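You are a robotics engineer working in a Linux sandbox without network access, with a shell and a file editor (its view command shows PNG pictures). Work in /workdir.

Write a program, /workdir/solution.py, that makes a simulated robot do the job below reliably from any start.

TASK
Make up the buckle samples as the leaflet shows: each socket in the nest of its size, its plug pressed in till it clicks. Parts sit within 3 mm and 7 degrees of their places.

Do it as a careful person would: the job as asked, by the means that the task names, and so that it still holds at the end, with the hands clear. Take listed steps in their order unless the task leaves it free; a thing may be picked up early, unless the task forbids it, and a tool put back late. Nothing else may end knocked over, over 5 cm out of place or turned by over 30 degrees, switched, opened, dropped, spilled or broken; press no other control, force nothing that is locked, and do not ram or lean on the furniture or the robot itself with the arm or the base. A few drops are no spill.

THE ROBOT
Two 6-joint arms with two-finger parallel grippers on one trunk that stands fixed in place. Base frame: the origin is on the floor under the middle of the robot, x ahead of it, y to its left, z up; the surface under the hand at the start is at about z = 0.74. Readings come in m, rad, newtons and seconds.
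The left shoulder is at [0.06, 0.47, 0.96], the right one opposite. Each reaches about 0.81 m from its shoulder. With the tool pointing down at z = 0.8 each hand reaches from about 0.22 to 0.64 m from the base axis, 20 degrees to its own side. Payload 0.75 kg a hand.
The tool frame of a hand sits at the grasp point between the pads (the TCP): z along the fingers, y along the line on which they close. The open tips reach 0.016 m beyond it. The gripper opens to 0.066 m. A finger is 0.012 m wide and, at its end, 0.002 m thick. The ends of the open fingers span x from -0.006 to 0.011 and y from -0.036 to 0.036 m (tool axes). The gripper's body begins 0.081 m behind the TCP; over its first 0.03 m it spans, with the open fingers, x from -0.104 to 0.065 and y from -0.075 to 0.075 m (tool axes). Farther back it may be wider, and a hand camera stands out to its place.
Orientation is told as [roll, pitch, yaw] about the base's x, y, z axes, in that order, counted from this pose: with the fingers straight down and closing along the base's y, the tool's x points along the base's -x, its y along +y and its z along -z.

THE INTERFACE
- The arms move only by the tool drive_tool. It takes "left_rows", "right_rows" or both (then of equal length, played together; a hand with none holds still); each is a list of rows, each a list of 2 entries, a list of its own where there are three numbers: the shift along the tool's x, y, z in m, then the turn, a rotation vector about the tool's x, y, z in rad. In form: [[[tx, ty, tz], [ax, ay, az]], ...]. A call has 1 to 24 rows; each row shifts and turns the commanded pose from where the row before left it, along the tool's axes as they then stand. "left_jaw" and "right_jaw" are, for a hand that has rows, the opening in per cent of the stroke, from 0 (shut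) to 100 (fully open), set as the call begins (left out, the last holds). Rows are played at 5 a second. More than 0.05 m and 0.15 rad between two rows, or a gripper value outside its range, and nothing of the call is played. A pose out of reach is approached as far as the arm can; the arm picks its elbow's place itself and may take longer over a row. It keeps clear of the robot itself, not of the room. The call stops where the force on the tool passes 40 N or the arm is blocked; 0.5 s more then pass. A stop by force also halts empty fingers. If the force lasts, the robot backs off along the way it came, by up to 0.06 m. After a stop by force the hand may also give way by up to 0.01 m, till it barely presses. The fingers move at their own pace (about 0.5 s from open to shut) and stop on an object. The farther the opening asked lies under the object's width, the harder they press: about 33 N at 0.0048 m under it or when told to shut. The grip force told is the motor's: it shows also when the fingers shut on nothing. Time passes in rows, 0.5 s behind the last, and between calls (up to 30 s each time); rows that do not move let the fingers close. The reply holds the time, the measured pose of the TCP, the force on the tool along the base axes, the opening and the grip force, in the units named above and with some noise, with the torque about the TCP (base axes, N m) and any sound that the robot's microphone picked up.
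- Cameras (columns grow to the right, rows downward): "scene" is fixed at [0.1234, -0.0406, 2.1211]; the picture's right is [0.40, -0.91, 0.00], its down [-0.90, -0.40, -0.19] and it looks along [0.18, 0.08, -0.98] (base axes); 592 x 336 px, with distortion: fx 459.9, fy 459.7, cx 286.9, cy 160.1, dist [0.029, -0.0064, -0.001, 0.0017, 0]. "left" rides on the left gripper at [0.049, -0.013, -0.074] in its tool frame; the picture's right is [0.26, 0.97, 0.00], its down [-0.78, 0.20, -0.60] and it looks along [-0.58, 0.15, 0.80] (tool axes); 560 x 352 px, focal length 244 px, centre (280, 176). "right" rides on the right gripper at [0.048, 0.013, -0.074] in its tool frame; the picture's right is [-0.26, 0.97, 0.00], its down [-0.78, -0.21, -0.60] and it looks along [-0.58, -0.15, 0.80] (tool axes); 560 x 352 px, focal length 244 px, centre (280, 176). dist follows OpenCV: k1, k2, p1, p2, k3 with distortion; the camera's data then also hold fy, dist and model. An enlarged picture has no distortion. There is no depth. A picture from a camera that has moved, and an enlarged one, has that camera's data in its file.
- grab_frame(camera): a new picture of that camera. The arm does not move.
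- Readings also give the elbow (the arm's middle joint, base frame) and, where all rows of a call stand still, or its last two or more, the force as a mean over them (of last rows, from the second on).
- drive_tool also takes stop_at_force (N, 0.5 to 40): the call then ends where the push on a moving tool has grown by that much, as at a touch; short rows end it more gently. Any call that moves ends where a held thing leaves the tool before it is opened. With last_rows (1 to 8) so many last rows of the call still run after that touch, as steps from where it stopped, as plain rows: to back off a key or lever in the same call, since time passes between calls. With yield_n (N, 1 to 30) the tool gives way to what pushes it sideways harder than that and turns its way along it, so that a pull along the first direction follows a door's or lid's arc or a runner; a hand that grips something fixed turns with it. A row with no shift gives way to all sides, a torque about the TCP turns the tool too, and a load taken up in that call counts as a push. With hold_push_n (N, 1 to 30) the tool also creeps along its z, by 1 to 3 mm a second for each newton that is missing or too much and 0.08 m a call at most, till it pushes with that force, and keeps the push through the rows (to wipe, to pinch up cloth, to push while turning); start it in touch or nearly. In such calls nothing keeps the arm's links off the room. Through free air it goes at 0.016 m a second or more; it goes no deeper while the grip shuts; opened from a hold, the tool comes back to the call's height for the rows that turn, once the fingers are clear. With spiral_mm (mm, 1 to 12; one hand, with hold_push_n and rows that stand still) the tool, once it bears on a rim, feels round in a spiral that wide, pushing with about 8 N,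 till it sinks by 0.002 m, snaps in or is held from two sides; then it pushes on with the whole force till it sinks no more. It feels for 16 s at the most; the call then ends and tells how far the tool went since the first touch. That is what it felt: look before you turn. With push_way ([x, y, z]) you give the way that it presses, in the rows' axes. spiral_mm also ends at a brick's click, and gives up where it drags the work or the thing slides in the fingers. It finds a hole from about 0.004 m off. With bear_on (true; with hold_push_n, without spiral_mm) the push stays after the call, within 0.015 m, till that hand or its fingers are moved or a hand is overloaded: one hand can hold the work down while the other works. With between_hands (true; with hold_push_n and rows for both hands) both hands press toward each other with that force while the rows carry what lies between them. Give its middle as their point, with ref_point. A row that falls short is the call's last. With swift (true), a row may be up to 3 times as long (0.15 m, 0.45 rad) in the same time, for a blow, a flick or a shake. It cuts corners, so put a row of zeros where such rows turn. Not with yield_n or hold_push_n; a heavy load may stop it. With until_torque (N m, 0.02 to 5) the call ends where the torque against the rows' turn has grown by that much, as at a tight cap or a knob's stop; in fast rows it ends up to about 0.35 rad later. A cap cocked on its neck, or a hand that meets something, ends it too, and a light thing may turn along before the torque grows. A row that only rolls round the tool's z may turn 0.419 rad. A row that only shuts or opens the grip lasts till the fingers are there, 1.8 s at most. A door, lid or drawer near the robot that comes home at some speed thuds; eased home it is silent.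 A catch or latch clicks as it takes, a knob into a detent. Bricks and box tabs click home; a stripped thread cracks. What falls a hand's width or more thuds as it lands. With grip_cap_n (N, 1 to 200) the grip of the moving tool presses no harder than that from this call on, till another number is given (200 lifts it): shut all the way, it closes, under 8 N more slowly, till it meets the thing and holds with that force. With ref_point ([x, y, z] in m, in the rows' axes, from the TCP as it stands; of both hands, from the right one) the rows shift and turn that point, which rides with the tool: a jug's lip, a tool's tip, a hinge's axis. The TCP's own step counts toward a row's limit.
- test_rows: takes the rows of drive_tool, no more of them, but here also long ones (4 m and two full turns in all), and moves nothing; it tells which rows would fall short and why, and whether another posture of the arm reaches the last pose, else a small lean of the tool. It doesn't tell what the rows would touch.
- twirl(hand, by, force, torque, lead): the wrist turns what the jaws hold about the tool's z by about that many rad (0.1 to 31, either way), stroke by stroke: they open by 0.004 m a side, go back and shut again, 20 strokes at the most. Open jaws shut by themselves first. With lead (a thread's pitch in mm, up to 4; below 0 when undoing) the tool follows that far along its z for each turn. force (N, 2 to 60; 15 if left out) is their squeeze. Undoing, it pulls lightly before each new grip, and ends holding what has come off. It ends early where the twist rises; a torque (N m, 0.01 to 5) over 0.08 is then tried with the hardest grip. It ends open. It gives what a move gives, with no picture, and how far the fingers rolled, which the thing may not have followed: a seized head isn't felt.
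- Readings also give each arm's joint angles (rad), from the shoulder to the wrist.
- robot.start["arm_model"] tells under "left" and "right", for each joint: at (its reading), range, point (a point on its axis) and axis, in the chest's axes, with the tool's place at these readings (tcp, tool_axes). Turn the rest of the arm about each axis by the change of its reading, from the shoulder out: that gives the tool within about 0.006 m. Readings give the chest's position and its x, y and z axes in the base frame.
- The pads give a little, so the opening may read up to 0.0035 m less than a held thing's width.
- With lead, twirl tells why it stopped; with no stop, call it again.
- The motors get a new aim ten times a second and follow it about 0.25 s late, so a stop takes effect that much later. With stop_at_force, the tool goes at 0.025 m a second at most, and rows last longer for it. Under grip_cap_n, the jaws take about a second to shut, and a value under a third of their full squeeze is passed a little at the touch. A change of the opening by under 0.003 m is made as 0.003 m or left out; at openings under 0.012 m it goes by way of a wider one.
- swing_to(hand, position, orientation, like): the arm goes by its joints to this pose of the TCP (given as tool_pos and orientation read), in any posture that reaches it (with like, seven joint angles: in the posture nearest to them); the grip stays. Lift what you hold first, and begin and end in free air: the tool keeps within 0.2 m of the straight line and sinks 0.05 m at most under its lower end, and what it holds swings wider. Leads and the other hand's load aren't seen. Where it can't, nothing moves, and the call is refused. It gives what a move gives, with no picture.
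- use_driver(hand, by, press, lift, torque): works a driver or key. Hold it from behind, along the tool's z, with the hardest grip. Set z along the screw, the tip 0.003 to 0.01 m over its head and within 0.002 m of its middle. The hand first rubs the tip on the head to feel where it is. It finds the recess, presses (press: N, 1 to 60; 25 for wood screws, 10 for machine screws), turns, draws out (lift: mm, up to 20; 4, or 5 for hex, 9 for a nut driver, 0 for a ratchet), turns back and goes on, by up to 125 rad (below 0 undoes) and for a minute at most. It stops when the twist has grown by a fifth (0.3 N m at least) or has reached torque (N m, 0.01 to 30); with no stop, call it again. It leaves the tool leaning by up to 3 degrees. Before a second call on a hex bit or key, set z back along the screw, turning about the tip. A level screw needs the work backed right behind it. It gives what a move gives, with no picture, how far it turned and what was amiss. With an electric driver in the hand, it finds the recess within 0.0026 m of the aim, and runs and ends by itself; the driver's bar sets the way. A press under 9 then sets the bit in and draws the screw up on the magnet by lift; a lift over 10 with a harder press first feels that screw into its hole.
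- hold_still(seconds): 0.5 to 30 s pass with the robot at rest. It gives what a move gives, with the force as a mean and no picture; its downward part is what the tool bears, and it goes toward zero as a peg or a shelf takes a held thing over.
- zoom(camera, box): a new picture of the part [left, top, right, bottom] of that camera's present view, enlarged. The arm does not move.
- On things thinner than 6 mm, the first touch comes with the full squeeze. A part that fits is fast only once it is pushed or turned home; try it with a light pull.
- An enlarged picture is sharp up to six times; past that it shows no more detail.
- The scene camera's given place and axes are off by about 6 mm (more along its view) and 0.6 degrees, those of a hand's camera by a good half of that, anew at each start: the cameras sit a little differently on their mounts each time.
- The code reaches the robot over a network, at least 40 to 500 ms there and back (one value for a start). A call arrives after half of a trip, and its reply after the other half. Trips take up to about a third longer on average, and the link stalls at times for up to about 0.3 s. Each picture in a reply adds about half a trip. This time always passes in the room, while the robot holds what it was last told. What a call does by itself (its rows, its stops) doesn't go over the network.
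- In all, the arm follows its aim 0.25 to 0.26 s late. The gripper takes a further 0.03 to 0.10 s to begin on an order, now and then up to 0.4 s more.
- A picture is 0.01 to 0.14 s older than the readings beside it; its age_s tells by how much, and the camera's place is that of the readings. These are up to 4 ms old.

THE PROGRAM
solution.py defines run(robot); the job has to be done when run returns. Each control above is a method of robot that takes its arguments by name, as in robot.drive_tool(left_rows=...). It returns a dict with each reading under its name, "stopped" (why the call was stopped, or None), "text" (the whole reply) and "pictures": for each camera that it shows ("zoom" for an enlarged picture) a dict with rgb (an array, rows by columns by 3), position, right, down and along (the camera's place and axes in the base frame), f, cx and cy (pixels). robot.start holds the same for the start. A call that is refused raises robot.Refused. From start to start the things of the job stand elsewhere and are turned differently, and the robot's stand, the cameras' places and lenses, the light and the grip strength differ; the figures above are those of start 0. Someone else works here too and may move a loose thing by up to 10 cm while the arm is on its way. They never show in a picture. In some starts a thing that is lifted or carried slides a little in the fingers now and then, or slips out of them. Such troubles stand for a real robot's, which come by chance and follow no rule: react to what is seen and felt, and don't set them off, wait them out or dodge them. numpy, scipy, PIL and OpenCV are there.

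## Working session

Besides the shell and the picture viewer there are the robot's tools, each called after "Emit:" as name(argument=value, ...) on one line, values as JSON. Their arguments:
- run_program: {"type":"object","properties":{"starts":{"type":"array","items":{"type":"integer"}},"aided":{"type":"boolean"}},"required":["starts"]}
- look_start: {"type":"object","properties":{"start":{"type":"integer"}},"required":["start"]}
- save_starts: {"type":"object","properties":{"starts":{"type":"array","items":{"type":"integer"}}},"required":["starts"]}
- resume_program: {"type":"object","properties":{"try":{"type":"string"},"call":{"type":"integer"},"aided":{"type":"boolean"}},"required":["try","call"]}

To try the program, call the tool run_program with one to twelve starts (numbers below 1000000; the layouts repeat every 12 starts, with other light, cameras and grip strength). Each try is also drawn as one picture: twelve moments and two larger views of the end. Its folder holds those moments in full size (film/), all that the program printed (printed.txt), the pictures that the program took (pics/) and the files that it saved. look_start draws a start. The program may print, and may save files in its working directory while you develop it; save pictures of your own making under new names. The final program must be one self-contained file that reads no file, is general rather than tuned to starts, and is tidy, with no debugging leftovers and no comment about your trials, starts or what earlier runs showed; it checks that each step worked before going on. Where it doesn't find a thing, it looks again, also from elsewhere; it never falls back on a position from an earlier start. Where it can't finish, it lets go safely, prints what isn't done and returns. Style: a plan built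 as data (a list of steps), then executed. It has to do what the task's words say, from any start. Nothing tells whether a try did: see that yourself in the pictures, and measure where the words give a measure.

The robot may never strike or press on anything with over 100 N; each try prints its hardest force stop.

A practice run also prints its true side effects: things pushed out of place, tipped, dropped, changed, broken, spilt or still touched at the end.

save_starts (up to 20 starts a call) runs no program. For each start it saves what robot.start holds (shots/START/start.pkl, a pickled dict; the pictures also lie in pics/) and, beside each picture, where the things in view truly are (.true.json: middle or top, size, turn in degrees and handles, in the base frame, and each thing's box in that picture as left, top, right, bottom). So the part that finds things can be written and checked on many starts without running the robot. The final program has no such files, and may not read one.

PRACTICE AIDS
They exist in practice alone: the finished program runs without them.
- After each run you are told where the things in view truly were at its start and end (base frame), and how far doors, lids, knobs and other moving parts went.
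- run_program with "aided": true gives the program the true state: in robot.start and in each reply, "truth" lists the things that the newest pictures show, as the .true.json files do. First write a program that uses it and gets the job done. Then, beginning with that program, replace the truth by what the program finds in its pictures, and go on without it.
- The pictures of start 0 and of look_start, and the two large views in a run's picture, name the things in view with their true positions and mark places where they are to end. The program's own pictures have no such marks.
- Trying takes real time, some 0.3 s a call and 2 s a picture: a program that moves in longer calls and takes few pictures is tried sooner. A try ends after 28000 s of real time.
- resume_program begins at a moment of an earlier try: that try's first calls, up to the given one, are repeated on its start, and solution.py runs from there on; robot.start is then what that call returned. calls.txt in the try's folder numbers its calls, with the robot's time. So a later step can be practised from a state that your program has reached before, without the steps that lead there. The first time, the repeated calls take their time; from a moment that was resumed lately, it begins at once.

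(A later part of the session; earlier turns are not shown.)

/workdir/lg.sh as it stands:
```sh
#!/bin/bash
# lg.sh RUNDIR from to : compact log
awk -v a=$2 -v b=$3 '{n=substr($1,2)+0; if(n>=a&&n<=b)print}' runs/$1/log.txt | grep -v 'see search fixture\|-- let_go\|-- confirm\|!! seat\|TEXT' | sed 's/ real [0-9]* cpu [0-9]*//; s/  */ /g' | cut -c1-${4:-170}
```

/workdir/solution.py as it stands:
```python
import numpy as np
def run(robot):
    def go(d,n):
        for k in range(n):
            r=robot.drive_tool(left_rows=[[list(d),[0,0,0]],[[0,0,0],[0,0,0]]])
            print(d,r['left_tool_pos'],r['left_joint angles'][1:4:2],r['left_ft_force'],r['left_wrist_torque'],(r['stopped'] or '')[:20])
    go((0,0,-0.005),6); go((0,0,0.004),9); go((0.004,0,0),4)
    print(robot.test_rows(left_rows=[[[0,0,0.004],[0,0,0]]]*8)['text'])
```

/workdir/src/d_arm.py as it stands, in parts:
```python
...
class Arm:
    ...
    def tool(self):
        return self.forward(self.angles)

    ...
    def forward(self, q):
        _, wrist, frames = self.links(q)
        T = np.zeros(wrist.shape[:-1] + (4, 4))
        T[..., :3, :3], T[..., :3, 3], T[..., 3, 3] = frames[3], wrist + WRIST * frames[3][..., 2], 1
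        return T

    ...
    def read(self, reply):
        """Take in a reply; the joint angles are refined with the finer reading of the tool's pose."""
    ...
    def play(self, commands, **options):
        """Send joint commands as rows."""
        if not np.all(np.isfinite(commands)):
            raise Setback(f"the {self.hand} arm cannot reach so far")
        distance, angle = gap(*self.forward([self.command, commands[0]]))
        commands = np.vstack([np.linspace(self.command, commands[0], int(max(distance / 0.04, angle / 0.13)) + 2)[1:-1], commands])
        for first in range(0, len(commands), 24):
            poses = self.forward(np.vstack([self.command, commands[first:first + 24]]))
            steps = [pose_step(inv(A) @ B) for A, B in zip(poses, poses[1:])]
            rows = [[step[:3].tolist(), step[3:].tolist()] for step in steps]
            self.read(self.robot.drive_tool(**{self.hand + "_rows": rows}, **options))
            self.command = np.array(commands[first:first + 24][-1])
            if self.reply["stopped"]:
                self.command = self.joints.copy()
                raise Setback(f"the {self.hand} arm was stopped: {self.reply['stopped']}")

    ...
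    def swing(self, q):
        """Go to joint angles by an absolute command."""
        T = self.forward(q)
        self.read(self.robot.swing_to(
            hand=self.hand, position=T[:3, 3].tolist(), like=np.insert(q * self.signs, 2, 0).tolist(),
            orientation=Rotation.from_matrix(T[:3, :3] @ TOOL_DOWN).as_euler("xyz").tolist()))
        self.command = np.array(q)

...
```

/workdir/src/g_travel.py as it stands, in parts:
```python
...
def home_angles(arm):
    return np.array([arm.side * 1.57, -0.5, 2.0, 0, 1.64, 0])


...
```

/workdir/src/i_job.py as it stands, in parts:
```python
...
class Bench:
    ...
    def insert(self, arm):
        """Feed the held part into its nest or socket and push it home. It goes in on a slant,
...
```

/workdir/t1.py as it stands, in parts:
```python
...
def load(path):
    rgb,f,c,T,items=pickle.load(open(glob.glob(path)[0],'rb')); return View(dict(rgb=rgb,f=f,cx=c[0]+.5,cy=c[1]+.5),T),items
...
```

Emit:
resume_program(try="023_start6", call=166, aided=true)

```text
start 6: the program ran to its end; ended at 277 s after 20 calls; force stops 1, the hardest at 40 N; side effects: none; picture: runs/025_start6/film.png
truly, at the start (base frame, m): white buckle socket middle [0.61, 0.13, 0.76], turned 150.0 degrees; red buckle socket middle [0.67, 0.151, 0.761], turned 143.0 degrees; blue buckle socket middle [0.463, 0.028, 0.762], turned -54.0 degrees; green buckle socket middle [0.37, 0.274, 0.764], turned 132.0 degrees; black buckle socket middle [0.352, 0.129, 0.766], turned 31.0 degrees; white buckle plug middle [0.383, -0.27, 0.745], turned 10.0 degrees; red buckle plug middle [0.431, -0.096, 0.746], turned -7.0 degrees; blue buckle plug middle [0.646, -0.193, 0.778], turned -65.0 degrees; green buckle plug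 middle [0.515, -0.254, 0.777], turned -65.0 degrees; black buckle plug middle [0.602, -0.213, 0.774], turned -65.0 degrees; socket holder middle [0.551, 0.245, 0.748], turned -90.0 degrees; plug holder middle [0.559, -0.234, 0.758], turned -65.0 degrees
truly, at the end (base frame, m): white buckle socket middle [0.542, 0.131, 0.77], turned 90.0 degrees; red buckle socket middle [0.67, 0.151, 0.761], turned 143.0 degrees; blue buckle socket middle [0.463, 0.028, 0.762], turned -54.0 degrees; green buckle socket middle [0.37, 0.274, 0.764], turned 132.0 degrees; black buckle socket middle [0.352, 0.129, 0.766], turned 31.0 degrees; white buckle plug middle [0.542, 0.131, 0.79], turned 90.0 degrees; red buckle plug middle [0.431, -0.096, 0.746], turned -7.0 degrees; blue buckle plug middle [0.646, -0.193, 0.778], turned -65.0 degrees; green buckle plug middle [0.515, -0.254, 0.777], turned -65.0 degrees; black buckle plug middle [0.602, -0.213, 0.774], turned -65.0 degrees; socket holder middle [0.551, 0.245, 0.748], turned -90.0 degrees; buckle leaflet middle [0.834, 0.005, 0.873], turned -90.0 degrees; red webbing roll middle [0.856, 0.34, 0.752], turned 90.0 degrees; black webbing roll middle [0.826, 0.5, 0.759], turned 90.0 degrees; plug holder middle [0.559, -0.234, 0.758], turned -65.0 degrees
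(0, 0, -0.005) [0.6676, 0.1548, 0.7888] [1.157, 0.623] [9.1, -3.7, 0.3] [0.09, 0.09, -0.06] 
(0, 0, -0.005) [0.6632, 0.157, 0.7788] [1.159, 0.648] [20.7, -9.5, -5.2] [0.1, 0.11, 0.0] 
(0, 0, -0.005) [0.6607, 0.1578, 0.7842] [1.133, 0.681] [20.1, -10.3, -4.6] [0.09, 0.15, 0.06] 
(0, 0, -0.005) [0.6586, 0.1586, 0.7883] [1.11, 0.71] [19.8, -8.8, -4.8] [0.08, 0.15, 0.06] 
(0, 0, -0.005) [0.6561, 0.1597, 0.7923] [1.087, 0.745] [18.3, -7.5, -4.1] [0.04, 0.07, 0.09] 
(0, 0, -0.005) [0.6549, 0.1605, 0.798] [1.068, 0.764] [18.1, -9.1, -5.2] [0.09, 0.11, 0.01] 
(0, 0, 0.004) [0.6568, 0.1594, 0.8041] [1.065, 0.754] [-12.3, 5.2, -0.3] [-0.09, -0.06, 0.04] 
(0, 0, 0.004) [0.6599, 0.1579, 0.8062] [1.073, 0.731] [-17.2, 7.8, 2.7] [-0.13, -0.1, 0.02] 
(0, 0, 0.004) [0.6619, 0.1569, 0.8029] [1.093, 0.703] [-11.8, 5.5, 2.1] [0.02, 0.03, -0.07] 
(0, 0, 0.004) [0.6629, 0.1563, 0.799] [1.107, 0.689] [-14.7, 6.0, 2.3] [-0.01, 0.01, -0.08] 
(0, 0, 0.004) [0.6654, 0.1555, 0.7953] [1.129, 0.656] [-18.9, 9.1, 2.4] [-0.09, -0.1, -0.07] 
(0, 0, 0.004) [0.6668, 0.1549, 0.7921] [1.145, 0.634] [-17.2, 8.7, 2.9] [-0.02, -0.08, -0.06] 
(0, 0, 0.004) [0.6721, 0.1522, 0.8029] [1.148, 0.599] [-30.1, 14.7, 5.6] [-0.06, -0.12, -0.07] 
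(0, 0, 0.004) [0.6751, 0.1509, 0.8105] [1.147, 0.581] [11.4, -4.7, -0.1] [0.05, 0.12, -0.01] stopped in row 2 (le
(0, 0, 0.004) [0.6786, 0.149, 0.8234] [1.138, 0.564] [-26.9, 12.7, 4.4] [-0.06, -0.09, 0.01] 
(0.004, 0, 0) [0.6721, 0.1525, 0.7981] [1.152, 0.607] [17.1, -10.1, -1.9] [0.04, 0.1, 0.06] 
(0.004, 0, 0) [0.6689, 0.1541, 0.7916] [1.14, 0.653] [20.9, -10.6, -4.2] [0.09, 0.13, 0.03] 
(0.004, 0, 0) [0.6655, 0.156, 0.7904] [1.114, 0.71] [16.3, -7.8, -3.3] [0.05, 0.11, 0.05] 
(0.004, 0, 0) [0.6625, 0.1571, 0.7875] [1.101, 0.745] [19.2, -9.8, -4.3] [0.09, 0.18, 0.03] 
every row is in reach
```

```bash
cd /workdir && python3 -c "
import pickle
for s in (0,6):
    d=pickle.load(open(f'shots/{s}/start.pkl','rb')); print(d['arm_model']['left']['range'])"; cat > e13.py <<'E'

def run(robot):
    arm=Arm(robot,'left'); other=Arm(robot,'right')
    other.swing(home_angles(other))
    for q2,q4 in ((0.9,0.4),(0.6,0.9)):
        q=np.array([0.3,1.0,q2,0,q4,0]); arm.swing(q+[0,-.2,0,0,0,0]); arm.swing(q)
        for q1 in (1.08,1.12,1.14,1.16,1.18,1.20):
            q[1]=q1; arm.play([(arm.command+q)/2,q,q])
            print(q[1:3],arm.joints[1:].round(3),arm.tool[:3,3].round(3),arm.reply['left_ft_force'],[l[:150] for l in arm.reply['text'].split('\n') if 'short' in l])
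        arm.play(np.linspace(q,q-[0,.3,0,0,0,0],10))
    q=np.array([0.3,0.8,0.8,0,0.9,0]); arm.swing(q)
    for q2 in (0.7,0.6,0.55,0.5,0.45,0.4):
        q[2]=q2; arm.play([(arm.command+q)/2,q,q])
        print(q[1:3],arm.joints[1:].round(3),arm.tool[:3,3].round(3),arm.reply['left_ft_force'],[l[:150] for l in arm.reply['text'].split('\n') if 'short' in l])
E
python3 - <<'E'
import sys; sys.path.insert(0,'/workdir')
from x import *
import types
rb=types.SimpleNamespace(start=pickle.load(open('shots/6/start.pkl','rb')))
arm=Arm(rb,'left')
for q in ([0.3,1.2,.9,0,.4,0],[0.3,1.2,.6,0,.9,0],[-1.2,1.2,.9,0,.4,0],[-1.2,1.2,.6,0,.9,0],[-1.2,.8,.4,0,.9,0]): print(arm.forward(np.array(q))[:3,3])
E
```

```text
[[-3.05433, 3.05433], [-1.81514, 1.22173], [0.0, 0.0], [0.03491, 3.10669], [-3.05433, 3.05433], [-1.8326, 2.19911], [-3.05433, 3.05433]]
[[-3.05433, 3.05433], [-1.81514, 1.22173], [0.0, 0.0], [0.03491, 3.10669], [-3.05433, 3.05433], [-1.8326, 2.19911], [-3.05433, 3.05433]]
[0.709 0.671 0.702]
[0.708 0.671 0.764]
[ 0.306 -0.164  0.702]
[ 0.306 -0.163  0.764]
[ 0.317 -0.191  1.134]
```

```bash
cd /workdir && sed -i 's/((0.9,0.4),(0.6,0.9))/((0.9,-0.7),(0.6,-0.4))/; s/\[0.3,1.0,q2/[0.9,1.0,q2/; s/\[0.3,0.8,0.8/[0.9,0.8,0.8/' e13.py && cat src/*.py e13.py > solution.py
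```

```text
(no output)
```

Emit:
run_program(starts=[6], aided=true)

```text
start 6: the program crashed; ended at 2 s after 2 calls; force stops 0; side effects: none; picture: runs/026_start6/film.png
truly, at the start (base frame, m): white buckle socket middle [0.61, 0.13, 0.76], turned 150.0 degrees; red buckle socket middle [0.67, 0.151, 0.761], turned 143.0 degrees; blue buckle socket middle [0.463, 0.028, 0.762], turned -54.0 degrees; green buckle socket middle [0.37, 0.274, 0.764], turned 132.0 degrees; black buckle socket middle [0.352, 0.129, 0.766], turned 31.0 degrees; white buckle plug middle [0.383, -0.27, 0.745], turned 10.0 degrees; red buckle plug middle [0.431, -0.096, 0.746], turned -7.0 degrees; blue buckle plug middle [0.646, -0.193, 0.778], turned -65.0 degrees; green buckle plug middle [0.515, -0.254, 0.777], turned -65.0 degrees; black buckle plug middle [0.602, -0.213, 0.774], turned -65.0 degrees; socket holder middle [0.551, 0.245, 0.748], turned -90.0 degrees; plug holder middle [0.559, -0.234, 0.758], turned -65.0 degrees
truly, at the end (base frame, m): white buckle socket middle [0.61, 0.13, 0.76], turned 150.0 degrees; red buckle socket middle [0.67, 0.151, 0.761], turned 143.0 degrees; blue buckle socket middle [0.463, 0.028, 0.762], turned -54.0 degrees; green buckle socket middle [0.37, 0.274, 0.764], turned 132.0 degrees; black buckle socket middle [0.352, 0.129, 0.766], turned 31.0 degrees; white buckle plug middle [0.383, -0.27, 0.745], turned 10.0 degrees; red buckle plug middle [0.431, -0.096, 0.746], turned -7.0 degrees; blue buckle plug middle [0.646, -0.193, 0.778], turned -65.0 degrees; green buckle plug middle [0.515, -0.254, 0.777], turned -65.0 degrees; black buckle plug middle [0.602, -0.213, 0.774], turned -65.0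 degrees; socket holder middle [0.551, 0.245, 0.748], turned -90.0 degrees
Traceback (most recent call last):
  File "solution.py", line 1664, in run
    q=np.array([0.9,1.0,q2,0,q4,0]); arm.swing(q+[0,-.2,0,0,0,0]); arm.swing(q)
                                     ~~~~~~~~~^^^^^^^^^^^^^^^^^^^
  File "solution.py", line 634, in swing
    self.read(self.robot.swing_to(
              ~~~~~~~~~~~~~~~~~~~^
Refused: it found no way there; nothing moved
```

```bash
cd /workdir && cat > e13.py <<'E'

def run(robot):
    arm=Arm(robot,'left'); other=Arm(robot,'right')
    other.swing(home_angles(other))
    def to(q):
        arm.play(np.linspace(arm.command,q,int(np.abs(q-arm.command).sum()/0.06)+3)[1:])
    arm.swing(np.array([0.9,0.3,1.4,0,1.2,0]))
    for q2,q4 in ((0.9,0.15),(0.6,0.4)):
        q=np.array([0.9,1.0,q2,0,q4,0]); to(q)
        for q1 in (1.08,1.12,1.14,1.16,1.18,1.20):
            q[1]=q1; arm.play([(arm.command+q)/2,q,q])
            print(q[1:3],arm.joints[1:].round(3),arm.tool[:3,3].round(3),arm.reply['left_ft_force'],[l[:150] for l in arm.reply['text'].split('\n') if 'short' in l])
    q=np.array([0.9,0.8,0.8,0,0.9,0]); to(q)
    for q2 in (0.7,0.6,0.55,0.5,0.45,0.4):
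        q[2]=q2; arm.play([(arm.command+q)/2,q,q])
        print(q[1:3],arm.joints[1:].round(3),arm.tool[:3,3].round(3),arm.reply['left_ft_force'],[l[:150] for l in arm.reply['text'].split('\n') if 'short' in l])
E
cat src/*.py e13.py > solution.py; python3 - <<'E'
import sys; sys.path.insert(0,'/workdir')
from x import *
import types
rb=types.SimpleNamespace(start=pickle.load(open('shots/6/start.pkl','rb')))
arm=Arm(rb,'left')
for q in ([0.9,1.2,.9,0,.15,0],[0.9,1.2,.6,0,.4,0]): print(arm.forward(np.array(q))[:3,3])
E
```

```text
[0.505 1.031 0.736]
[0.529 1.061 0.828]
```

Emit:
run_program(starts=[6], aided=true)

```text
start 6: the program ran to its end; ended at 43 s after 24 calls; force stops 0; side effects: none; picture: runs/027_start6/film.png
truly, at the start (base frame, m): white buckle socket middle [0.61, 0.13, 0.76], turned 150.0 degrees; red buckle socket middle [0.67, 0.151, 0.761], turned 143.0 degrees; blue buckle socket middle [0.463, 0.028, 0.762], turned -54.0 degrees; green buckle socket middle [0.37, 0.274, 0.764], turned 132.0 degrees; black buckle socket middle [0.352, 0.129, 0.766], turned 31.0 degrees; white buckle plug middle [0.383, -0.27, 0.745], turned 10.0 degrees; red buckle plug middle [0.431, -0.096, 0.746], turned -7.0 degrees; blue buckle plug middle [0.646, -0.193, 0.778], turned -65.0 degrees; green buckle plug middle [0.515, -0.254, 0.777], turned -65.0 degrees; black buckle plug middle [0.602, -0.213, 0.774], turned -65.0 degrees; socket holder middle [0.551, 0.245, 0.748], turned -90.0 degrees; plug holder middle [0.559, -0.234, 0.758], turned -65.0 degrees
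truly, at the end (base frame, m): white buckle socket middle [0.61, 0.13, 0.76], turned 150.0 degrees; red buckle socket middle [0.67, 0.151, 0.761], turned 143.0 degrees; blue buckle socket middle [0.463, 0.028, 0.762], turned -54.0 degrees; green buckle socket middle [0.37, 0.274, 0.764], turned 132.0 degrees; black buckle socket middle [0.352, 0.129, 0.766], turned 31.0 degrees; white buckle plug middle [0.383, -0.27, 0.745], turned 10.0 degrees; red buckle plug middle [0.431, -0.096, 0.746], turned -7.0 degrees; blue buckle plug middle [0.646, -0.193, 0.778], turned -65.0 degrees; green buckle plug middle [0.515, -0.254, 0.777], turned -65.0 degrees; black buckle plug middle [0.602, -0.213, 0.774], turned -65.0 degrees
[1.08 0.9 ] [ 1.092  0.914 -0.002  0.15   0.007] [0.517 1.042 0.809] [-2.1, -2.0, 3.0] []
[1.12 0.9 ] [ 1.132  0.914  0.014  0.146 -0.009] [0.513 1.037 0.78 ] [-2.1, -1.9, 3.0] []
[1.14 0.9 ] [ 1.154  0.915  0.03   0.147 -0.025] [0.51  1.035 0.764] [-7.8, -7.6, 3.5] []
[1.16 0.9 ] [ 1.169  0.913 -0.023  0.147  0.023] [0.509 1.031 0.753] [-1.7, -2.7, 3.3] []
[1.18 0.9 ] [ 1.194  0.906  0.01   0.16  -0.01 ] [0.505 1.028 0.737] [-4.9, -7.1, 3.7] []
[1.2 0.9] [ 1.211  0.905 -0.018  0.153  0.018] [0.504 1.026 0.726] [0.4, 0.3, 2.7] []
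[1.08 0.6 ] [ 1.103  0.592 -0.004  0.419  0.008] [0.535 1.067 0.902] [-13.1, -15.4, 1.9] []
[1.12 0.6 ] [ 1.145  0.588 -0.     0.414  0.   ] [0.534 1.066 0.872] [-0.2, -1.0, 1.7] []
[1.14 0.6 ] [ 1.166  0.592 -0.002  0.412  0.   ] [0.532 1.064 0.855] [-9.2, -12.1, 2.6] []
[1.16 0.6 ] [1.173 0.616 0.002 0.394 0.002] [0.53  1.062 0.841] [4.1, 6.3, 1.6] []
[1.18 0.6 ] [ 1.192  0.614  0.003  0.408 -0.   ] [0.528 1.059 0.826] [-13.5, -15.5, 3.1] []
[1.2 0.6] [ 1.211  0.614 -0.002  0.405 -0.   ] [0.527 1.057 0.812] [-11.3, -14.1, 3.9] []
[0.8 0.7] [ 0.825  0.735  0.003  0.897 -0.003] [0.486 1.009 0.968] [-3.0, -3.6, -4.2] []
[0.8 0.6] [ 0.82   0.611  0.002  0.913 -0.003] [0.494 1.019 1.023] [-8.6, -11.9, -5.1] []
[0.8  0.55] [ 0.817  0.564 -0.002  0.909  0.002] [0.497 1.023 1.047] [-10.4, -13.6, -4.8] []
[0.8 0.5] [0.826 0.483 0.003 0.927 0.   ] [0.498 1.026 1.074] [-13.2, -15.1, -5.7] []
[0.8  0.45] [ 0.825  0.46  -0.     0.909 -0.   ] [0.501 1.028 1.088] [-6.2, -9.0, -5.0] []
[0.8 0.4] [ 0.828  0.397  0.002  0.918 -0.   ] [0.501 1.029 1.113] [-0.7, 0.1, 0.1] []
```

```bash
cd /workdir && cat > e13.py <<'E'

def run(robot):
    arm=Arm(robot,'left'); other=Arm(robot,'right')
    other.swing(home_angles(other))
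    def to(q):
        arm.play(np.linspace(arm.command,q,int(np.abs(q-arm.command).sum()/0.06)+3)[1:])
    arm.swing(np.array([-0.9,0.3,1.4,0,1.2,0]))
    for q0,q2,q4,q5 in ((-0.9,0.6,0.4,0),(-0.44,0.6,0.95,1.5),(-0.44,0.6,0.95,0.25)):
        q=np.array([q0,0.9,q2,-0.17*(q5>0),q4,q5]); to(q)
        for q1 in (1.08,1.10,1.12,1.13,1.14,1.15)+((1.17,1.19) if q4<.5 else ()):
            q[1]=q1; arm.play([(arm.command+q)/2,q,q])
            print(q[1:3],arm.joints[1:].round(3),arm.tool[:3,3].round(3),arm.reply['left_ft_force'],[l[:150] for l in arm.reply['text'].split('\n') if 'short' in l])
        q[1]=0.9; to(q)
E
cat src/*.py e13.py > solution.py
```

```text
(no output)
```

Emit:
run_program(starts=[1], aided=true)

```text
start 1: the program crashed; ended at 12 s after 5 calls; force stops 0; side effects: none; picture: runs/028_start1/film.png
truly, at the start (base frame, m): white buckle socket middle [0.572, 0.309, 0.76], turned 37.0 degrees; red buckle socket middle [0.651, -0.044, 0.761], turned -126.0 degrees; blue buckle socket middle [0.417, 0.047, 0.762], turned 42.0 degrees; green buckle socket middle [0.371, 0.083, 0.764], turned -86.0 degrees; black buckle socket middle [0.632, 0.269, 0.766], turned 72.0 degrees; white buckle plug middle [0.396, -0.315, 0.745], turned 134.0 degrees; red buckle plug middle [0.477, -0.071, 0.746], turned -5.0 degrees; blue buckle plug middle [0.677, -0.281, 0.778], turned -86.0 degrees; green buckle plug middle [0.533, -0.29, 0.777], turned -86.0 degrees; black buckle plug middle [0.629, -0.284, 0.774], turned -86.0 degrees; socket holder middle [0.551, 0.195, 0.748], turned -90.0 degrees; plug holder middle [0.581, -0.287, 0.758], turned -86.0 degrees
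truly, at the end (base frame, m): white buckle socket middle [0.572, 0.309, 0.76], turned 37.0 degrees; red buckle socket middle [0.651, -0.044, 0.761], turned -126.0 degrees; blue buckle socket middle [0.417, 0.047, 0.762], turned 42.0 degrees; green buckle socket middle [0.371, 0.083, 0.764], turned -86.0 degrees; black buckle socket middle [0.632, 0.269, 0.766], turned 72.0 degrees; white buckle plug middle [0.396, -0.315, 0.745], turned 134.0 degrees; red buckle plug middle [0.477, -0.071, 0.746], turned -5.0 degrees; blue buckle plug middle [0.677, -0.281, 0.778], turned -86.0 degrees; green buckle plug middle [0.533, -0.29, 0.777], turned -86.0 degrees; black buckle plug middle [0.629, -0.284, 0.774], turned -86.0 degrees; plug holder middle [0.581, -0.287, 0.758], turned -86.0 degrees; buckle leaflet middle [0.828, -0.074, 0.873], turned -91.0 degrees; socket holder middle [0.551, 0.195, 0.748], turned -90.0 degrees
Traceback (most recent call last):
  File "solution.py", line 1669, in run
    q[1]=q1; arm.play([(arm.command+q)/2,q,q])
             ~~~~~~~~^^^^^^^^^^^^^^^^^^^^^^^^^
  File "solution.py", line 565, in play
    self.read(self.robot.drive_tool(**{self.hand + "_rows": rows}, **options))
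              ~~~~~~~~~~~~~~~~~~~~~^^^^^^^^^^^^^^^^^^^^^^^^^^^^^^^^^^^^^^^^^^
Refused: row 3 steps farther than a row can; nothing moved
```

```bash
cd /workdir && python3 - <<'E'
s=open('src/d_arm.py').read()
a=s.index("        distance, angle = gap(*self.forward([self.command"); b=s.index("        for first in range(0, len(commands), 24):")
s=s[:a]+'''        ends = np.vstack([self.command, commands])
        counts = [int(max(np.divide(gap(*self.forward(pair)), (0.045, 0.14)))) + 1 for pair in zip(ends, ends[1:])]
        commands = np.vstack([np.linspace(a, b, count + 1)[1:] for a, b, count in zip(ends, ends[1:], counts)])
'''+s[b:]
open('src/d_arm.py','w').write(s)
E
cat src/*.py e13.py > solution.py
```

```text
(no output)
```

Emit:
run_program(starts=[6], aided=true)

```text
start 6: the program ran to its end; ended at 58 s after 30 calls; force stops 0; side effects: none; picture: runs/029_start6/film.png
truly, at the start (base frame, m): white buckle socket middle [0.61, 0.13, 0.76], turned 150.0 degrees; red buckle socket middle [0.67, 0.151, 0.761], turned 143.0 degrees; blue buckle socket middle [0.463, 0.028, 0.762], turned -54.0 degrees; green buckle socket middle [0.37, 0.274, 0.764], turned 132.0 degrees; black buckle socket middle [0.352, 0.129, 0.766], turned 31.0 degrees; white buckle plug middle [0.383, -0.27, 0.745], turned 10.0 degrees; red buckle plug middle [0.431, -0.096, 0.746], turned -7.0 degrees; blue buckle plug middle [0.646, -0.193, 0.778], turned -65.0 degrees; green buckle plug middle [0.515, -0.254, 0.777], turned -65.0 degrees; black buckle plug middle [0.602, -0.213, 0.774], turned -65.0 degrees; socket holder middle [0.551, 0.245, 0.748], turned -90.0 degrees; plug holder middle [0.559, -0.234, 0.758], turned -65.0 degrees
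truly, at the end (base frame, m): white buckle socket middle [0.61, 0.13, 0.76], turned 149.0 degrees; red buckle socket middle [0.67, 0.151, 0.761], turned 143.0 degrees; blue buckle socket middle [0.463, 0.028, 0.762], turned -54.0 degrees; green buckle socket middle [0.37, 0.274, 0.764], turned 132.0 degrees; black buckle socket middle [0.352, 0.129, 0.766], turned 31.0 degrees; white buckle plug middle [0.383, -0.27, 0.745], turned 10.0 degrees; red buckle plug middle [0.431, -0.096, 0.746], turned -7.0 degrees; blue buckle plug middle [0.646, -0.193, 0.778], turned -65.0 degrees; green buckle plug middle [0.515, -0.254, 0.777], turned -65.0 degrees; black buckle plug middle [0.602, -0.213, 0.774], turned -65.0 degrees; buckle leaflet middle [0.834, 0.005, 0.873], turned -90.0 degrees; socket holder middle [0.551, 0.245, 0.748], turned -90.0 degrees; red webbing roll middle [0.856, 0.34, 0.752], turned 90.0 degrees; black webbing roll middle [0.826, 0.5, 0.759], turned 90.0 degrees; plug holder middle [0.559, -0.234, 0.758], turned -65.0 degrees
[1.08 0.6 ] [ 1.086  0.633  0.021  0.395 -0.017] [ 0.535 -0.124  0.899] [-7.1, 10.4, 1.3] []
[1.1 0.6] [ 1.106  0.631  0.007  0.395 -0.005] [ 0.533 -0.124  0.885] [-12.0, 16.3, 2.3] []
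[1.12 0.6 ] [ 1.131  0.616  0.012  0.396 -0.007] [ 0.534 -0.124  0.873] [0.7, 0.0, 2.5] []
[1.13 0.6 ] [ 1.145  0.607  0.009  0.41  -0.005] [ 0.533 -0.123  0.864] [-7.2, 8.6, 2.4] []
[1.14 0.6 ] [ 1.152  0.611  0.012  0.405 -0.007] [ 0.532 -0.123  0.858] [-8.7, 12.0, 2.3] []
[1.15 0.6 ] [ 1.16   0.614  0.003  0.404 -0.003] [ 0.531 -0.122  0.851] [-13.5, 17.1, 3.4] []
[1.17 0.6 ] [ 1.161  0.616  0.007  0.4   -0.003] [ 0.531 -0.122  0.85 ] [-21.2, 27.1, 8.2] []
[1.19 0.6 ] [ 1.168e+00  6.280e-01  1.000e-03  3.910e-01 -4.000e-03] [ 0.53  -0.121  0.841] [-12.9, 16.0, 8.8] []
[1.08 0.6 ] [ 1.093  0.611 -0.168  0.953  1.501] [0.667 0.152 0.831] [5.7, -2.8, 1.9] []
[1.1 0.6] [ 1.107  0.623 -0.168  0.951  1.5  ] [0.663 0.154 0.817] [-18.0, 7.5, 1.7] []
[1.12 0.6 ] [ 1.121  0.631 -0.168  0.938  1.501] [0.662 0.155 0.805] [5.1, -4.0, 2.3] []
[1.13 0.6 ] [ 1.14   0.618 -0.166  0.953  1.501] [0.659 0.156 0.796] [-17.8, 8.2, 2.4] []
[1.14 0.6 ] [ 1.151  0.616 -0.166  0.954  1.501] [0.658 0.157 0.79 ] [-18.5, 9.0, 2.9] []
[1.15 0.6 ] [ 1.152  0.617 -0.175  0.952  1.503] [0.657 0.156 0.788] [-21.7, 9.2, 4.3] []
[1.08 0.6 ] [ 1.1    0.602 -0.167  0.956  0.248] [0.668 0.152 0.829] [-17.8, 8.5, 0.1] []
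[1.1 0.6] [ 1.114  0.606 -0.168  0.951  0.248] [0.666 0.153 0.818] [5.7, -2.5, 2.2] []
[1.12 0.6 ] [ 1.13   0.609 -0.167  0.949  0.248] [0.663 0.155 0.806] [3.1, -1.7, 2.1] []
[1.13 0.6 ] [ 1.137  0.617 -0.167  0.948  0.247] [0.661 0.156 0.799] [-8.8, 4.4, 3.0] []
[1.14 0.6 ] [ 1.146  0.62  -0.167  0.941  0.247] [0.66  0.156 0.792] [5.6, -2.9, 1.5] []
[1.15 0.6 ] [ 1.154  0.62  -0.166  0.947  0.247] [0.658 0.157 0.786] [-10.0, 5.7, 4.0] []
```

```bash
cd /workdir && cat > e13.py <<'E'

def run(robot):
    arm=Arm(robot,'left'); other=Arm(robot,'right')
    other.swing(home_angles(other))
    def to(q):
        arm.play(np.linspace(arm.command,q,int(np.abs(q-arm.command).sum()/0.09)+3)[1:])
    arm.swing(np.array([-0.9,0.3,1.4,0,1.2,0])); to(np.array([-0.9,0.3,1.2,2.7,1.2,0]))
    for q0,q2 in ((-0.9,0.6),(-0.9,0.9),(-0.44,0.9),(-0.44,0.6),(0.9,0.6)):
        q=np.array([q0,1.06,q2,2.7,1.2,0]); to(q); out=[]
        for q1 in np.arange(1.1,1.21,0.02):
            q[1]=q1; arm.play([(arm.command+q)/2,q,q])
            out.append('%.3f/%.3f/%d'%(arm.joints[1]-q1,arm.joints[2]-q2,arm.reply['left_ft_force'][2]))
        print(q0,q2,*out)
        q[1]=1.0; to(q)
E
cat src/*.py e13.py > solution.py
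```

```text
(no output)
```

Emit:
run_program(starts=[6], aided=true)

```text
start 6: the program crashed; ended at 23 s after 12 calls; force stops 1, the hardest at 40 N; side effects: none; picture: runs/030_start6/film.png
truly, at the start (base frame, m): white buckle socket middle [0.61, 0.13, 0.76], turned 150.0 degrees; red buckle socket middle [0.67, 0.151, 0.761], turned 143.0 degrees; blue buckle socket middle [0.463, 0.028, 0.762], turned -54.0 degrees; green buckle socket middle [0.37, 0.274, 0.764], turned 132.0 degrees; black buckle socket middle [0.352, 0.129, 0.766], turned 31.0 degrees; white buckle plug middle [0.383, -0.27, 0.745], turned 10.0 degrees; red buckle plug middle [0.431, -0.096, 0.746], turned -7.0 degrees; blue buckle plug middle [0.646, -0.193, 0.778], turned -65.0 degrees; green buckle plug middle [0.515, -0.254, 0.777], turned -65.0 degrees; black buckle plug middle [0.602, -0.213, 0.774], turned -65.0 degrees; socket holder middle [0.551, 0.245, 0.748], turned -90.0 degrees; plug holder middle [0.559, -0.234, 0.758], turned -65.0 degrees
truly, at the end (base frame, m): white buckle socket middle [0.61, 0.13, 0.76], turned 150.0 degrees; red buckle socket middle [0.67, 0.151, 0.761], turned 143.0 degrees; blue buckle socket middle [0.463, 0.028, 0.762], turned -54.0 degrees; green buckle socket middle [0.37, 0.274, 0.764], turned 132.0 degrees; black buckle socket middle [0.352, 0.129, 0.766], turned 31.0 degrees; white buckle plug middle [0.383, -0.27, 0.745], turned 10.0 degrees; red buckle plug middle [0.431, -0.096, 0.746], turned -7.0 degrees; blue buckle plug middle [0.646, -0.193, 0.778], turned -65.0 degrees; green buckle plug middle [0.515, -0.254, 0.777], turned -65.0 degrees; black buckle plug middle [0.602, -0.213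, 0.774], turned -65.0 degrees; buckle leaflet middle [0.834, 0.005, 0.873], turned -90.0 degrees; plug holder middle [0.559, -0.234, 0.758], turned -65.0 degrees
-0.9 0.6 0.019/-0.003/3 0.021/-0.005/2 0.008/0.015/2 0.004/0.002/4 -0.015/0.007/7 -0.035/0.011/12
Traceback (most recent call last):
  File "solution.py", line 1673, in run
    q[1]=1.0; to(q)
              ~~^^^
  File "solution.py", line 1665, in to
    arm.play(np.linspace(arm.command,q,int(np.abs(q-arm.command).sum()/0.09)+3)[1:])
    ~~~~~~~~^^^^^^^^^^^^^^^^^^^^^^^^^^^^^^^^^^^^^^^^^^^^^^^^^^^^^^^^^^^^^^^^^^^^^^^^
  File "solution.py", line 570, in play
    raise Setback(f"the {self.hand} arm was stopped: {self.reply['stopped']}")
<run_path>.Setback: the left arm was stopped: stopped in row 2 (left hand): the force on the tool passed its limit at 40 N (the readings are from after the stop); the commanded pose is now the measured one
```

```bash
cd /workdir
./lg.sh 023_start6 355 480 150 | grep -v 'see_held fit' | head -90
```

```text
c366 v82 stock t3.2 missing []
c366 PICK blue plug right E skew0 op+12 [45 lo q 0.80 1.43 -0.00 0.13 0.00] [45 lo q 1.17 0.61 -0.77 1.01 1.29] c7.1 t0.3 at [ 0.638 -0.186 0.778] up 
c366 -- take
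c369 v83 see search blue plug 0.93 298 [0.5 -1.6 -6.4 | -0.1 -0.6 -0.4]
c371 v84 see search blue plug 0.80 236 [-0.1 0.4 0.0 | -0.1 0.0 -0.0]
c372 home_in True [-0.4 1.0 -0.5 | -0.3 0.1 0.2]
c375 home_in True [-0.2 0.6 0.2 | -0.2 -0.1 0.4]
c376 TRUE blue plug [ 0.645 -0.192 0.779] -65.0 tilt 0
c376 jaws 0.0 -> 40.6, 33 N
c378 v85 see_held search blue plug 0.75 605 [0.3 0.5 -0.7 | 0.1 -0.2 -0.7]
c378 -- insert
c384 v88 see_mouth search blue socket 0.14 138 [-0.0 -0.5 0.1 | 1.5 -0.0 -0.0]
c388 v91 see_mouth search blue socket 0.39 180 [0.2 3.0 -0.5 | -8.7 -0.1 -0.2]
c391 home_in False [1.8 -0.5 3.7 | -0.3 -0.4 0.0]
c392 forced [-2. -0. -3.] miss [ 1.7 0.1 -3.2] read [4.7, 5.1, 7.1] 
c397 v94 see_mouth search blue socket 0.45 205 [-0.1 -0.1 0.3 | -0.1 -0.1 -0.1]
c399 home_in True [-0.6 -0.2 0.9 | -0.1 0.2 -0.0]
c400 forced [-2. -0. -3.] miss [ 1.2 -1.6 1.3] read [2.8, -0.2, 7.9] 
c405 v97 see_mouth search blue socket 0.39 208 [-0.0 -0.1 0.2 | 0.0 -0.1 -0.0]
c408 home_in False [-1.2 -0.1 0.3 | 0.2 0.2 -0.4]
c409 forced [-2. -0. -3.] miss [0.3 0.8 1.3] read [-2.3, -4.3, 8.0] 
c414 v100 see_mouth search blue socket 0.42 200 [-0.2 -0.2 0.1 | 0.5 -0.3 -0.1]
c416 home_in True [0.5 -0.6 -0.1 | -0.1 -0.0 0.4]
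c417 forced [-2. -0. -3.] miss [ 0.8 -3.2 1.2] read [1.0, -0.7, 10.3] 
c422 v103 see_mouth search blue socket 0.42 211 [0.1 -0.1 0.2 | -0.1 -0.0 -0.1]
c425 home_in False [-0.7 1.3 -2.4 | 0.2 0.2 0.0]
c426 TRUE blue socket [0.54 0.021 0.774] -90.0 tilt 7
c426 forced [-2. -0. -3.] miss [ 2.3 5.1 -13.5] read [-4.3, -9.7, 6.7] 
c427 TRUE blue socket [0.542 0.021 0.772] -90.0 tilt 0
c431 v106 see_mouth search blue socket 0.35 186 [-0.1 -0.2 0.0 | 0.6 -0.1 -0.1]
c433 home_in True [-0.9 0.1 1.1 | -0.1 0.1 -0.2]
c434 forced [-2. -0. -3.] miss [ 1.4 -2.7 1.5] read [-0.5, -2.9, 9.4] 
c439 v109 see_mouth search blue socket 0.27 181 [0.3 -0.3 -0.0 | 1.0 0.1 -0.0]
c440 home_in True [0.5 -0.4 0.5 | 0.0 -0.2 -0.0]
c441 forced [-2. -0. -3.] miss [ 1.3 -0.8 0.9] read [-6.3, -12.9, 9.5] 
c446 v112 see_mouth search blue socket 0.38 211 [0.4 0.1 0.1 | -0.5 0.2 -0.1]
c449 home_in False [-0.3 0.7 -2.6 | 0.2 0.2 0.2]
c450 forced [-2. -0. -3.] miss [ 0. -4.3 0.7] read [-3.6, -8.2, 10.7] 
c455 v115 see_mouth search blue socket 0.33 189 [1.4 -0.1 -0.2 | 0.6 0.7 -0.1]
c456 home_in True [-0.7 0.9 0.4 | 0.1 0.3 -0.0]
c457 TRUE blue socket [0.54 0.02 0.774] -90.0 tilt 9
c457 forced [-2. -0. -3.] miss [ 0.7 5.4 -10.4] read [-6.9, -12.9, 4.6] 
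c458 TRUE blue socket [0.542 0.022 0.772] -90.0 tilt 0
c462 v118 see_mouth search blue socket 0.44 221 [-0.1 -0.1 0.2 | -0.2 -0.1 -0.0]
c463 home_in True [0.1 0.1 0.7 | 0.1 -0.1 -0.0]
c464 forced [-2. -0. -3.] miss [-0.5 -2.1 1.1] read [0.6, -0.2, 10.9] 
c465 !! insert Setback the blue plug did not go in
c465 -- recover
c466 -- set_down
c466 !! set_down Setback there is no place for the blue plug
c467 TRUE blue plug [0.422 0.078 0.746] 20.0 tilt 90
c467 jaws 48.9 -> 48.7, 0 N
c468 -- seat blue plug
c479 v119 stock t3.1 missing []
c479 PICK blue plug left E skew0 op+12 [10 hi q 1.07 0.83 0.06 1.41 0.33] [80 lo q 1.09 1.21 1.81 1.06 -2.31] c1.6 t0.1 at [0.414 0.082 0.746] up 1
c479 -- take
```

```bash
cd /workdir && ./lg.sh 023_start6 690 770 150 | grep -v 'recover\|jaws\|-- take'; echo ...; ./lg.sh 023_start6 828 910 140 | grep -v 'recover\|-- take\|see_held fit\|home_in T'
```

```text
c690 home_in False [0.3 0.3 -0.8 | 0.1 -0.0 0.1]
c691 forced [-2. -0. -3.] miss [-3. -3. -1.6] read [-8.7, -9.1, 7.8] 
c694 v180 see_held fit green plug 0.75 407 [0.0 -0.1 0.1 | -0.2 0.1 0.0]
c696 v182 see_mouth search green socket 0.89 48 [0.0 -0.3 0.0 | 0.7 0.0 0.0]
c699 home_in False [-0.3 -1.0 -1.3 | -0.2 -0.1 -0.0]
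c700 TRUE green socket [ 0.54 -0.043 0.775] 90.0 tilt 7
c700 forced [-2. -0. -3.] miss [ -2.6 -2.7 -12. ] read [4.0, 2.6, 2.8] 
c701 TRUE green socket [ 0.542 -0.043 0.773] 90.0 tilt 2
c701 forced [-0. -0. -4.] miss [ -3.7 -0.2 -31.8] read [9.3, 9.9, 7.0] 
c702 forced [ -0. -0. -10.] miss [ -4. -0.1 -31.7] read [8.7, 9.1, 6.5] 
c703 forced [ -0. -0. -15.] miss [ -3.9 0.3 -32.2] read [3.1, 2.6, 15.4] 
c704 HEARD : snap stops so far: 2, the hardest at 40 N
c704 forced [ -0. -0. -20.] miss [ -3.9 -0.4 -33.2] read [-3.7, -3.0, 19.7] CLICK
c706 TRUE green plug [ 0.542 -0.043 0.793] 90.0 tilt 0
c709 v184 see search green plug 0.92 132 [-4.0 0.8 -1.3 | -1.5 -1.0 0.2]
c709 -- seat black socket
c720 v185 stock t2.1 missing []
c720 PICK black socket right F skew0 op+12 [35 lo q 0.91 1.09 -0.54 0.69 0.96] fetch c4.7 t0.6 at [0.341 0.133 0.77 ] up 0
c723 v186 see search black socket 0.45 372 [2.8 -1.3 5.8 | 4.7 -0.0 0.3]
c723 !! take Setback the black socket is no longer where it was
c725 -- seat black socket
c735 v187 stock t2.0 missing []
c735 PICK black socket left F skew0 op+12 [40 hi q 0.78 1.51 -0.66 1.26 -0.80] fetch c3.6 t0.4 at [0.34 0.133 0.77 ] up 0
c737 v188 see search black socket 0.56 427 [1.8 0.1 0.1 | 2.7 0.4 1.0]
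c739 v189 see search black socket 0.50 477 [0.3 -0.9 5.4 | -0.3 -0.5 -0.1]
c739 !! take Setback the black socket is no longer where it was
c741 -- seat black socket
c752 v190 stock t2.0 missing []
c752 PICK black socket right F skew0 op+12 [30 lo q 1.13 0.66 -0.43 1.00 0.95] [30 lo q 0.88 1.13 0.57 0.95 -1.38] c1.0 t0.2 at [0.342 0.135 0.766] up
c755 v191 see search black socket 0.47 342 [-8.7 0.9 -4.4 | -0.3 0.4 3.9]
c755 !! take Setback the black socket is no longer where it was
c757 -- seat black socket
c768 v192 stock t2.1 missing []
c768 PICK black socket right F skew0 op+12 [30 lo q 1.14 0.65 -0.43 1.01 0.95] [30 lo q 0.88 1.13 0.57 0.95 -1.38] c2.0 t0.2 at [0.342 0.135 0.766] up
...
c832 v208 see_mouth search black socket 0.70 368 [1.5 0.8 1.3 | -0.4 0.7 -0.8]
c836 v211 see_mouth search black socket 0.64 348 [0.8 0.3 0.3 | -0.6 0.3 -0.6]
c839 TRUE black socket [ 0.54 -0.117 0.778] 90.0 tilt 7
c839 forced [-2. -0. -3.] miss [ -1.9 6.5 -13.3] read [-3.8, -3.2, 0.8] 
c840 TRUE black socket [ 0.54 -0.117 0.796] 91.0 tilt 11
c841 TRUE black socket [ 0.552 -0.116 0.798] 90.0 tilt 10
c842 TRUE black socket [ 0.552 -0.118 0.788] 90.0 tilt 5
c842 v213 see_held search black plug 0.74 669 [0.1 -2.9 0.5 | -7.0 -0.3 -0.1]
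c844 v215 see_mouth search black socket 0.24 374 [-1.0 1.4 0.1 | -3.5 -0.6 0.0]
c845 TRUE black socket [ 0.549 -0.117 0.788] 90.0 tilt 10
c847 TRUE black socket [ 0.54 -0.116 0.777] 90.0 tilt 6
c847 forced [-2. -0. -3.] miss [ 0. 5.3 -17.3] read [4.5, 2.6, -2.2] 
c848 TRUE black socket [ 0.542 -0.116 0.776] 90.0 tilt 0
c852 v218 see_mouth search black socket 0.65 300 [0.8 0.2 0.3 | -0.2 0.4 -0.2]
c854 TRUE black socket [ 0.54 -0.115 0.776] 90.0 tilt 6
c854 forced [-2. -0. -3.] miss [ 0.8 5.5 -17.6] read [17.8, 11.8, 0.4] 
c855 TRUE black socket [ 0.542 -0.116 0.776] 90.0 tilt 0
c855 !! insert Setback the right arm cannot reach so far
c856 TRUE black plug [ 0.433 -0.111 0.75 ] -95.0 tilt 87
c856 jaws 66.9 -> 66.0, 0 N
c856 !! let_go Setback the right arm cannot reach so far
c856 -- seat black plug
c857 TRUE black plug [ 0.431 -0.111 0.747] -96.0 tilt 90
c867 v219 stock t1.1 missing []
c867 PICK black plug right E skew0 op+6 [20 hi q 1.10 0.80 0.24 1.50 0.71] [70 lo q 0.83 1.62 -1.87 0.89 2.43] c2.7 t0.2 at [ 0.424 -0.105 0
c870 v220 see search black plug 0.71 746 [0.2 4.3 0.8 | -0.0 0.2 0.2]
c872 v221 see search black plug 0.69 791 [0.8 0.3 -0.6 | -0.3 0.1 -0.0]
c876 home_in False [0.4 0.2 -1.1 | -0.0 0.1 -0.0]
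c880 jaws 0.0 -> 58.9, 33 N
c882 v222 see_held search black plug 0.74 740 [0.2 0.2 -0.2 | -0.3 0.2 -1.3]
c882 -- insert
c889 v225 see_mouth search black socket 0.00 0 [-0.0 0.0 0.0 | -0.0 -0.0 -0.0]
c893 v228 see_mouth search black socket 0.22 57 [-0.2 -0.1 0.2 | 0.3 -0.1 0.0]
c896 TRUE black socket [ 0.544 -0.116 0.776] 90.0 tilt 6
c896 forced [ 2. 0. -3.] miss [ -3.6 -3.2 -12.5] read [-4.1, -2.8, 3.6] 
c897 TRUE black socket [ 0.542 -0.116 0.776] 90.0 tilt 1
c897 forced [-0. -0. -4.] miss [ -5. 1. -42.1] read [-4.5, -5.4, 5.4] 
c898 forced [ -0. -0. -10.] miss [ -3. -3. -42.4] read [-9.1, -7.9, 13.7] 
c899 forced [ -0. -0. -15.] miss [ -3.3 -3. -42.5] read [1.2, 1.2, 13.4] 
c900 forced [ -0. -0. -20.] miss [ -3.4 -3. -42.6] read [0.0, -0.6, 23.4] 
c901 forced [ -0. -0. -25.] miss [ -3.4 -2.9 -42.8] read [-0.3, 2.3, 27.3] 
c902 forced [ -0. -0. -30.] miss [ -3.2 -1.1 -43.8] read [-5.0, -4.8, 34.2] 
c903 forced [ -0. -0. -35.] miss [ -3.1 -1.2 -43.9] read [-2.5, -0.6, 38.1] 
c904 !! insert Setback the black plug did not go home
c905 -- set_down
```

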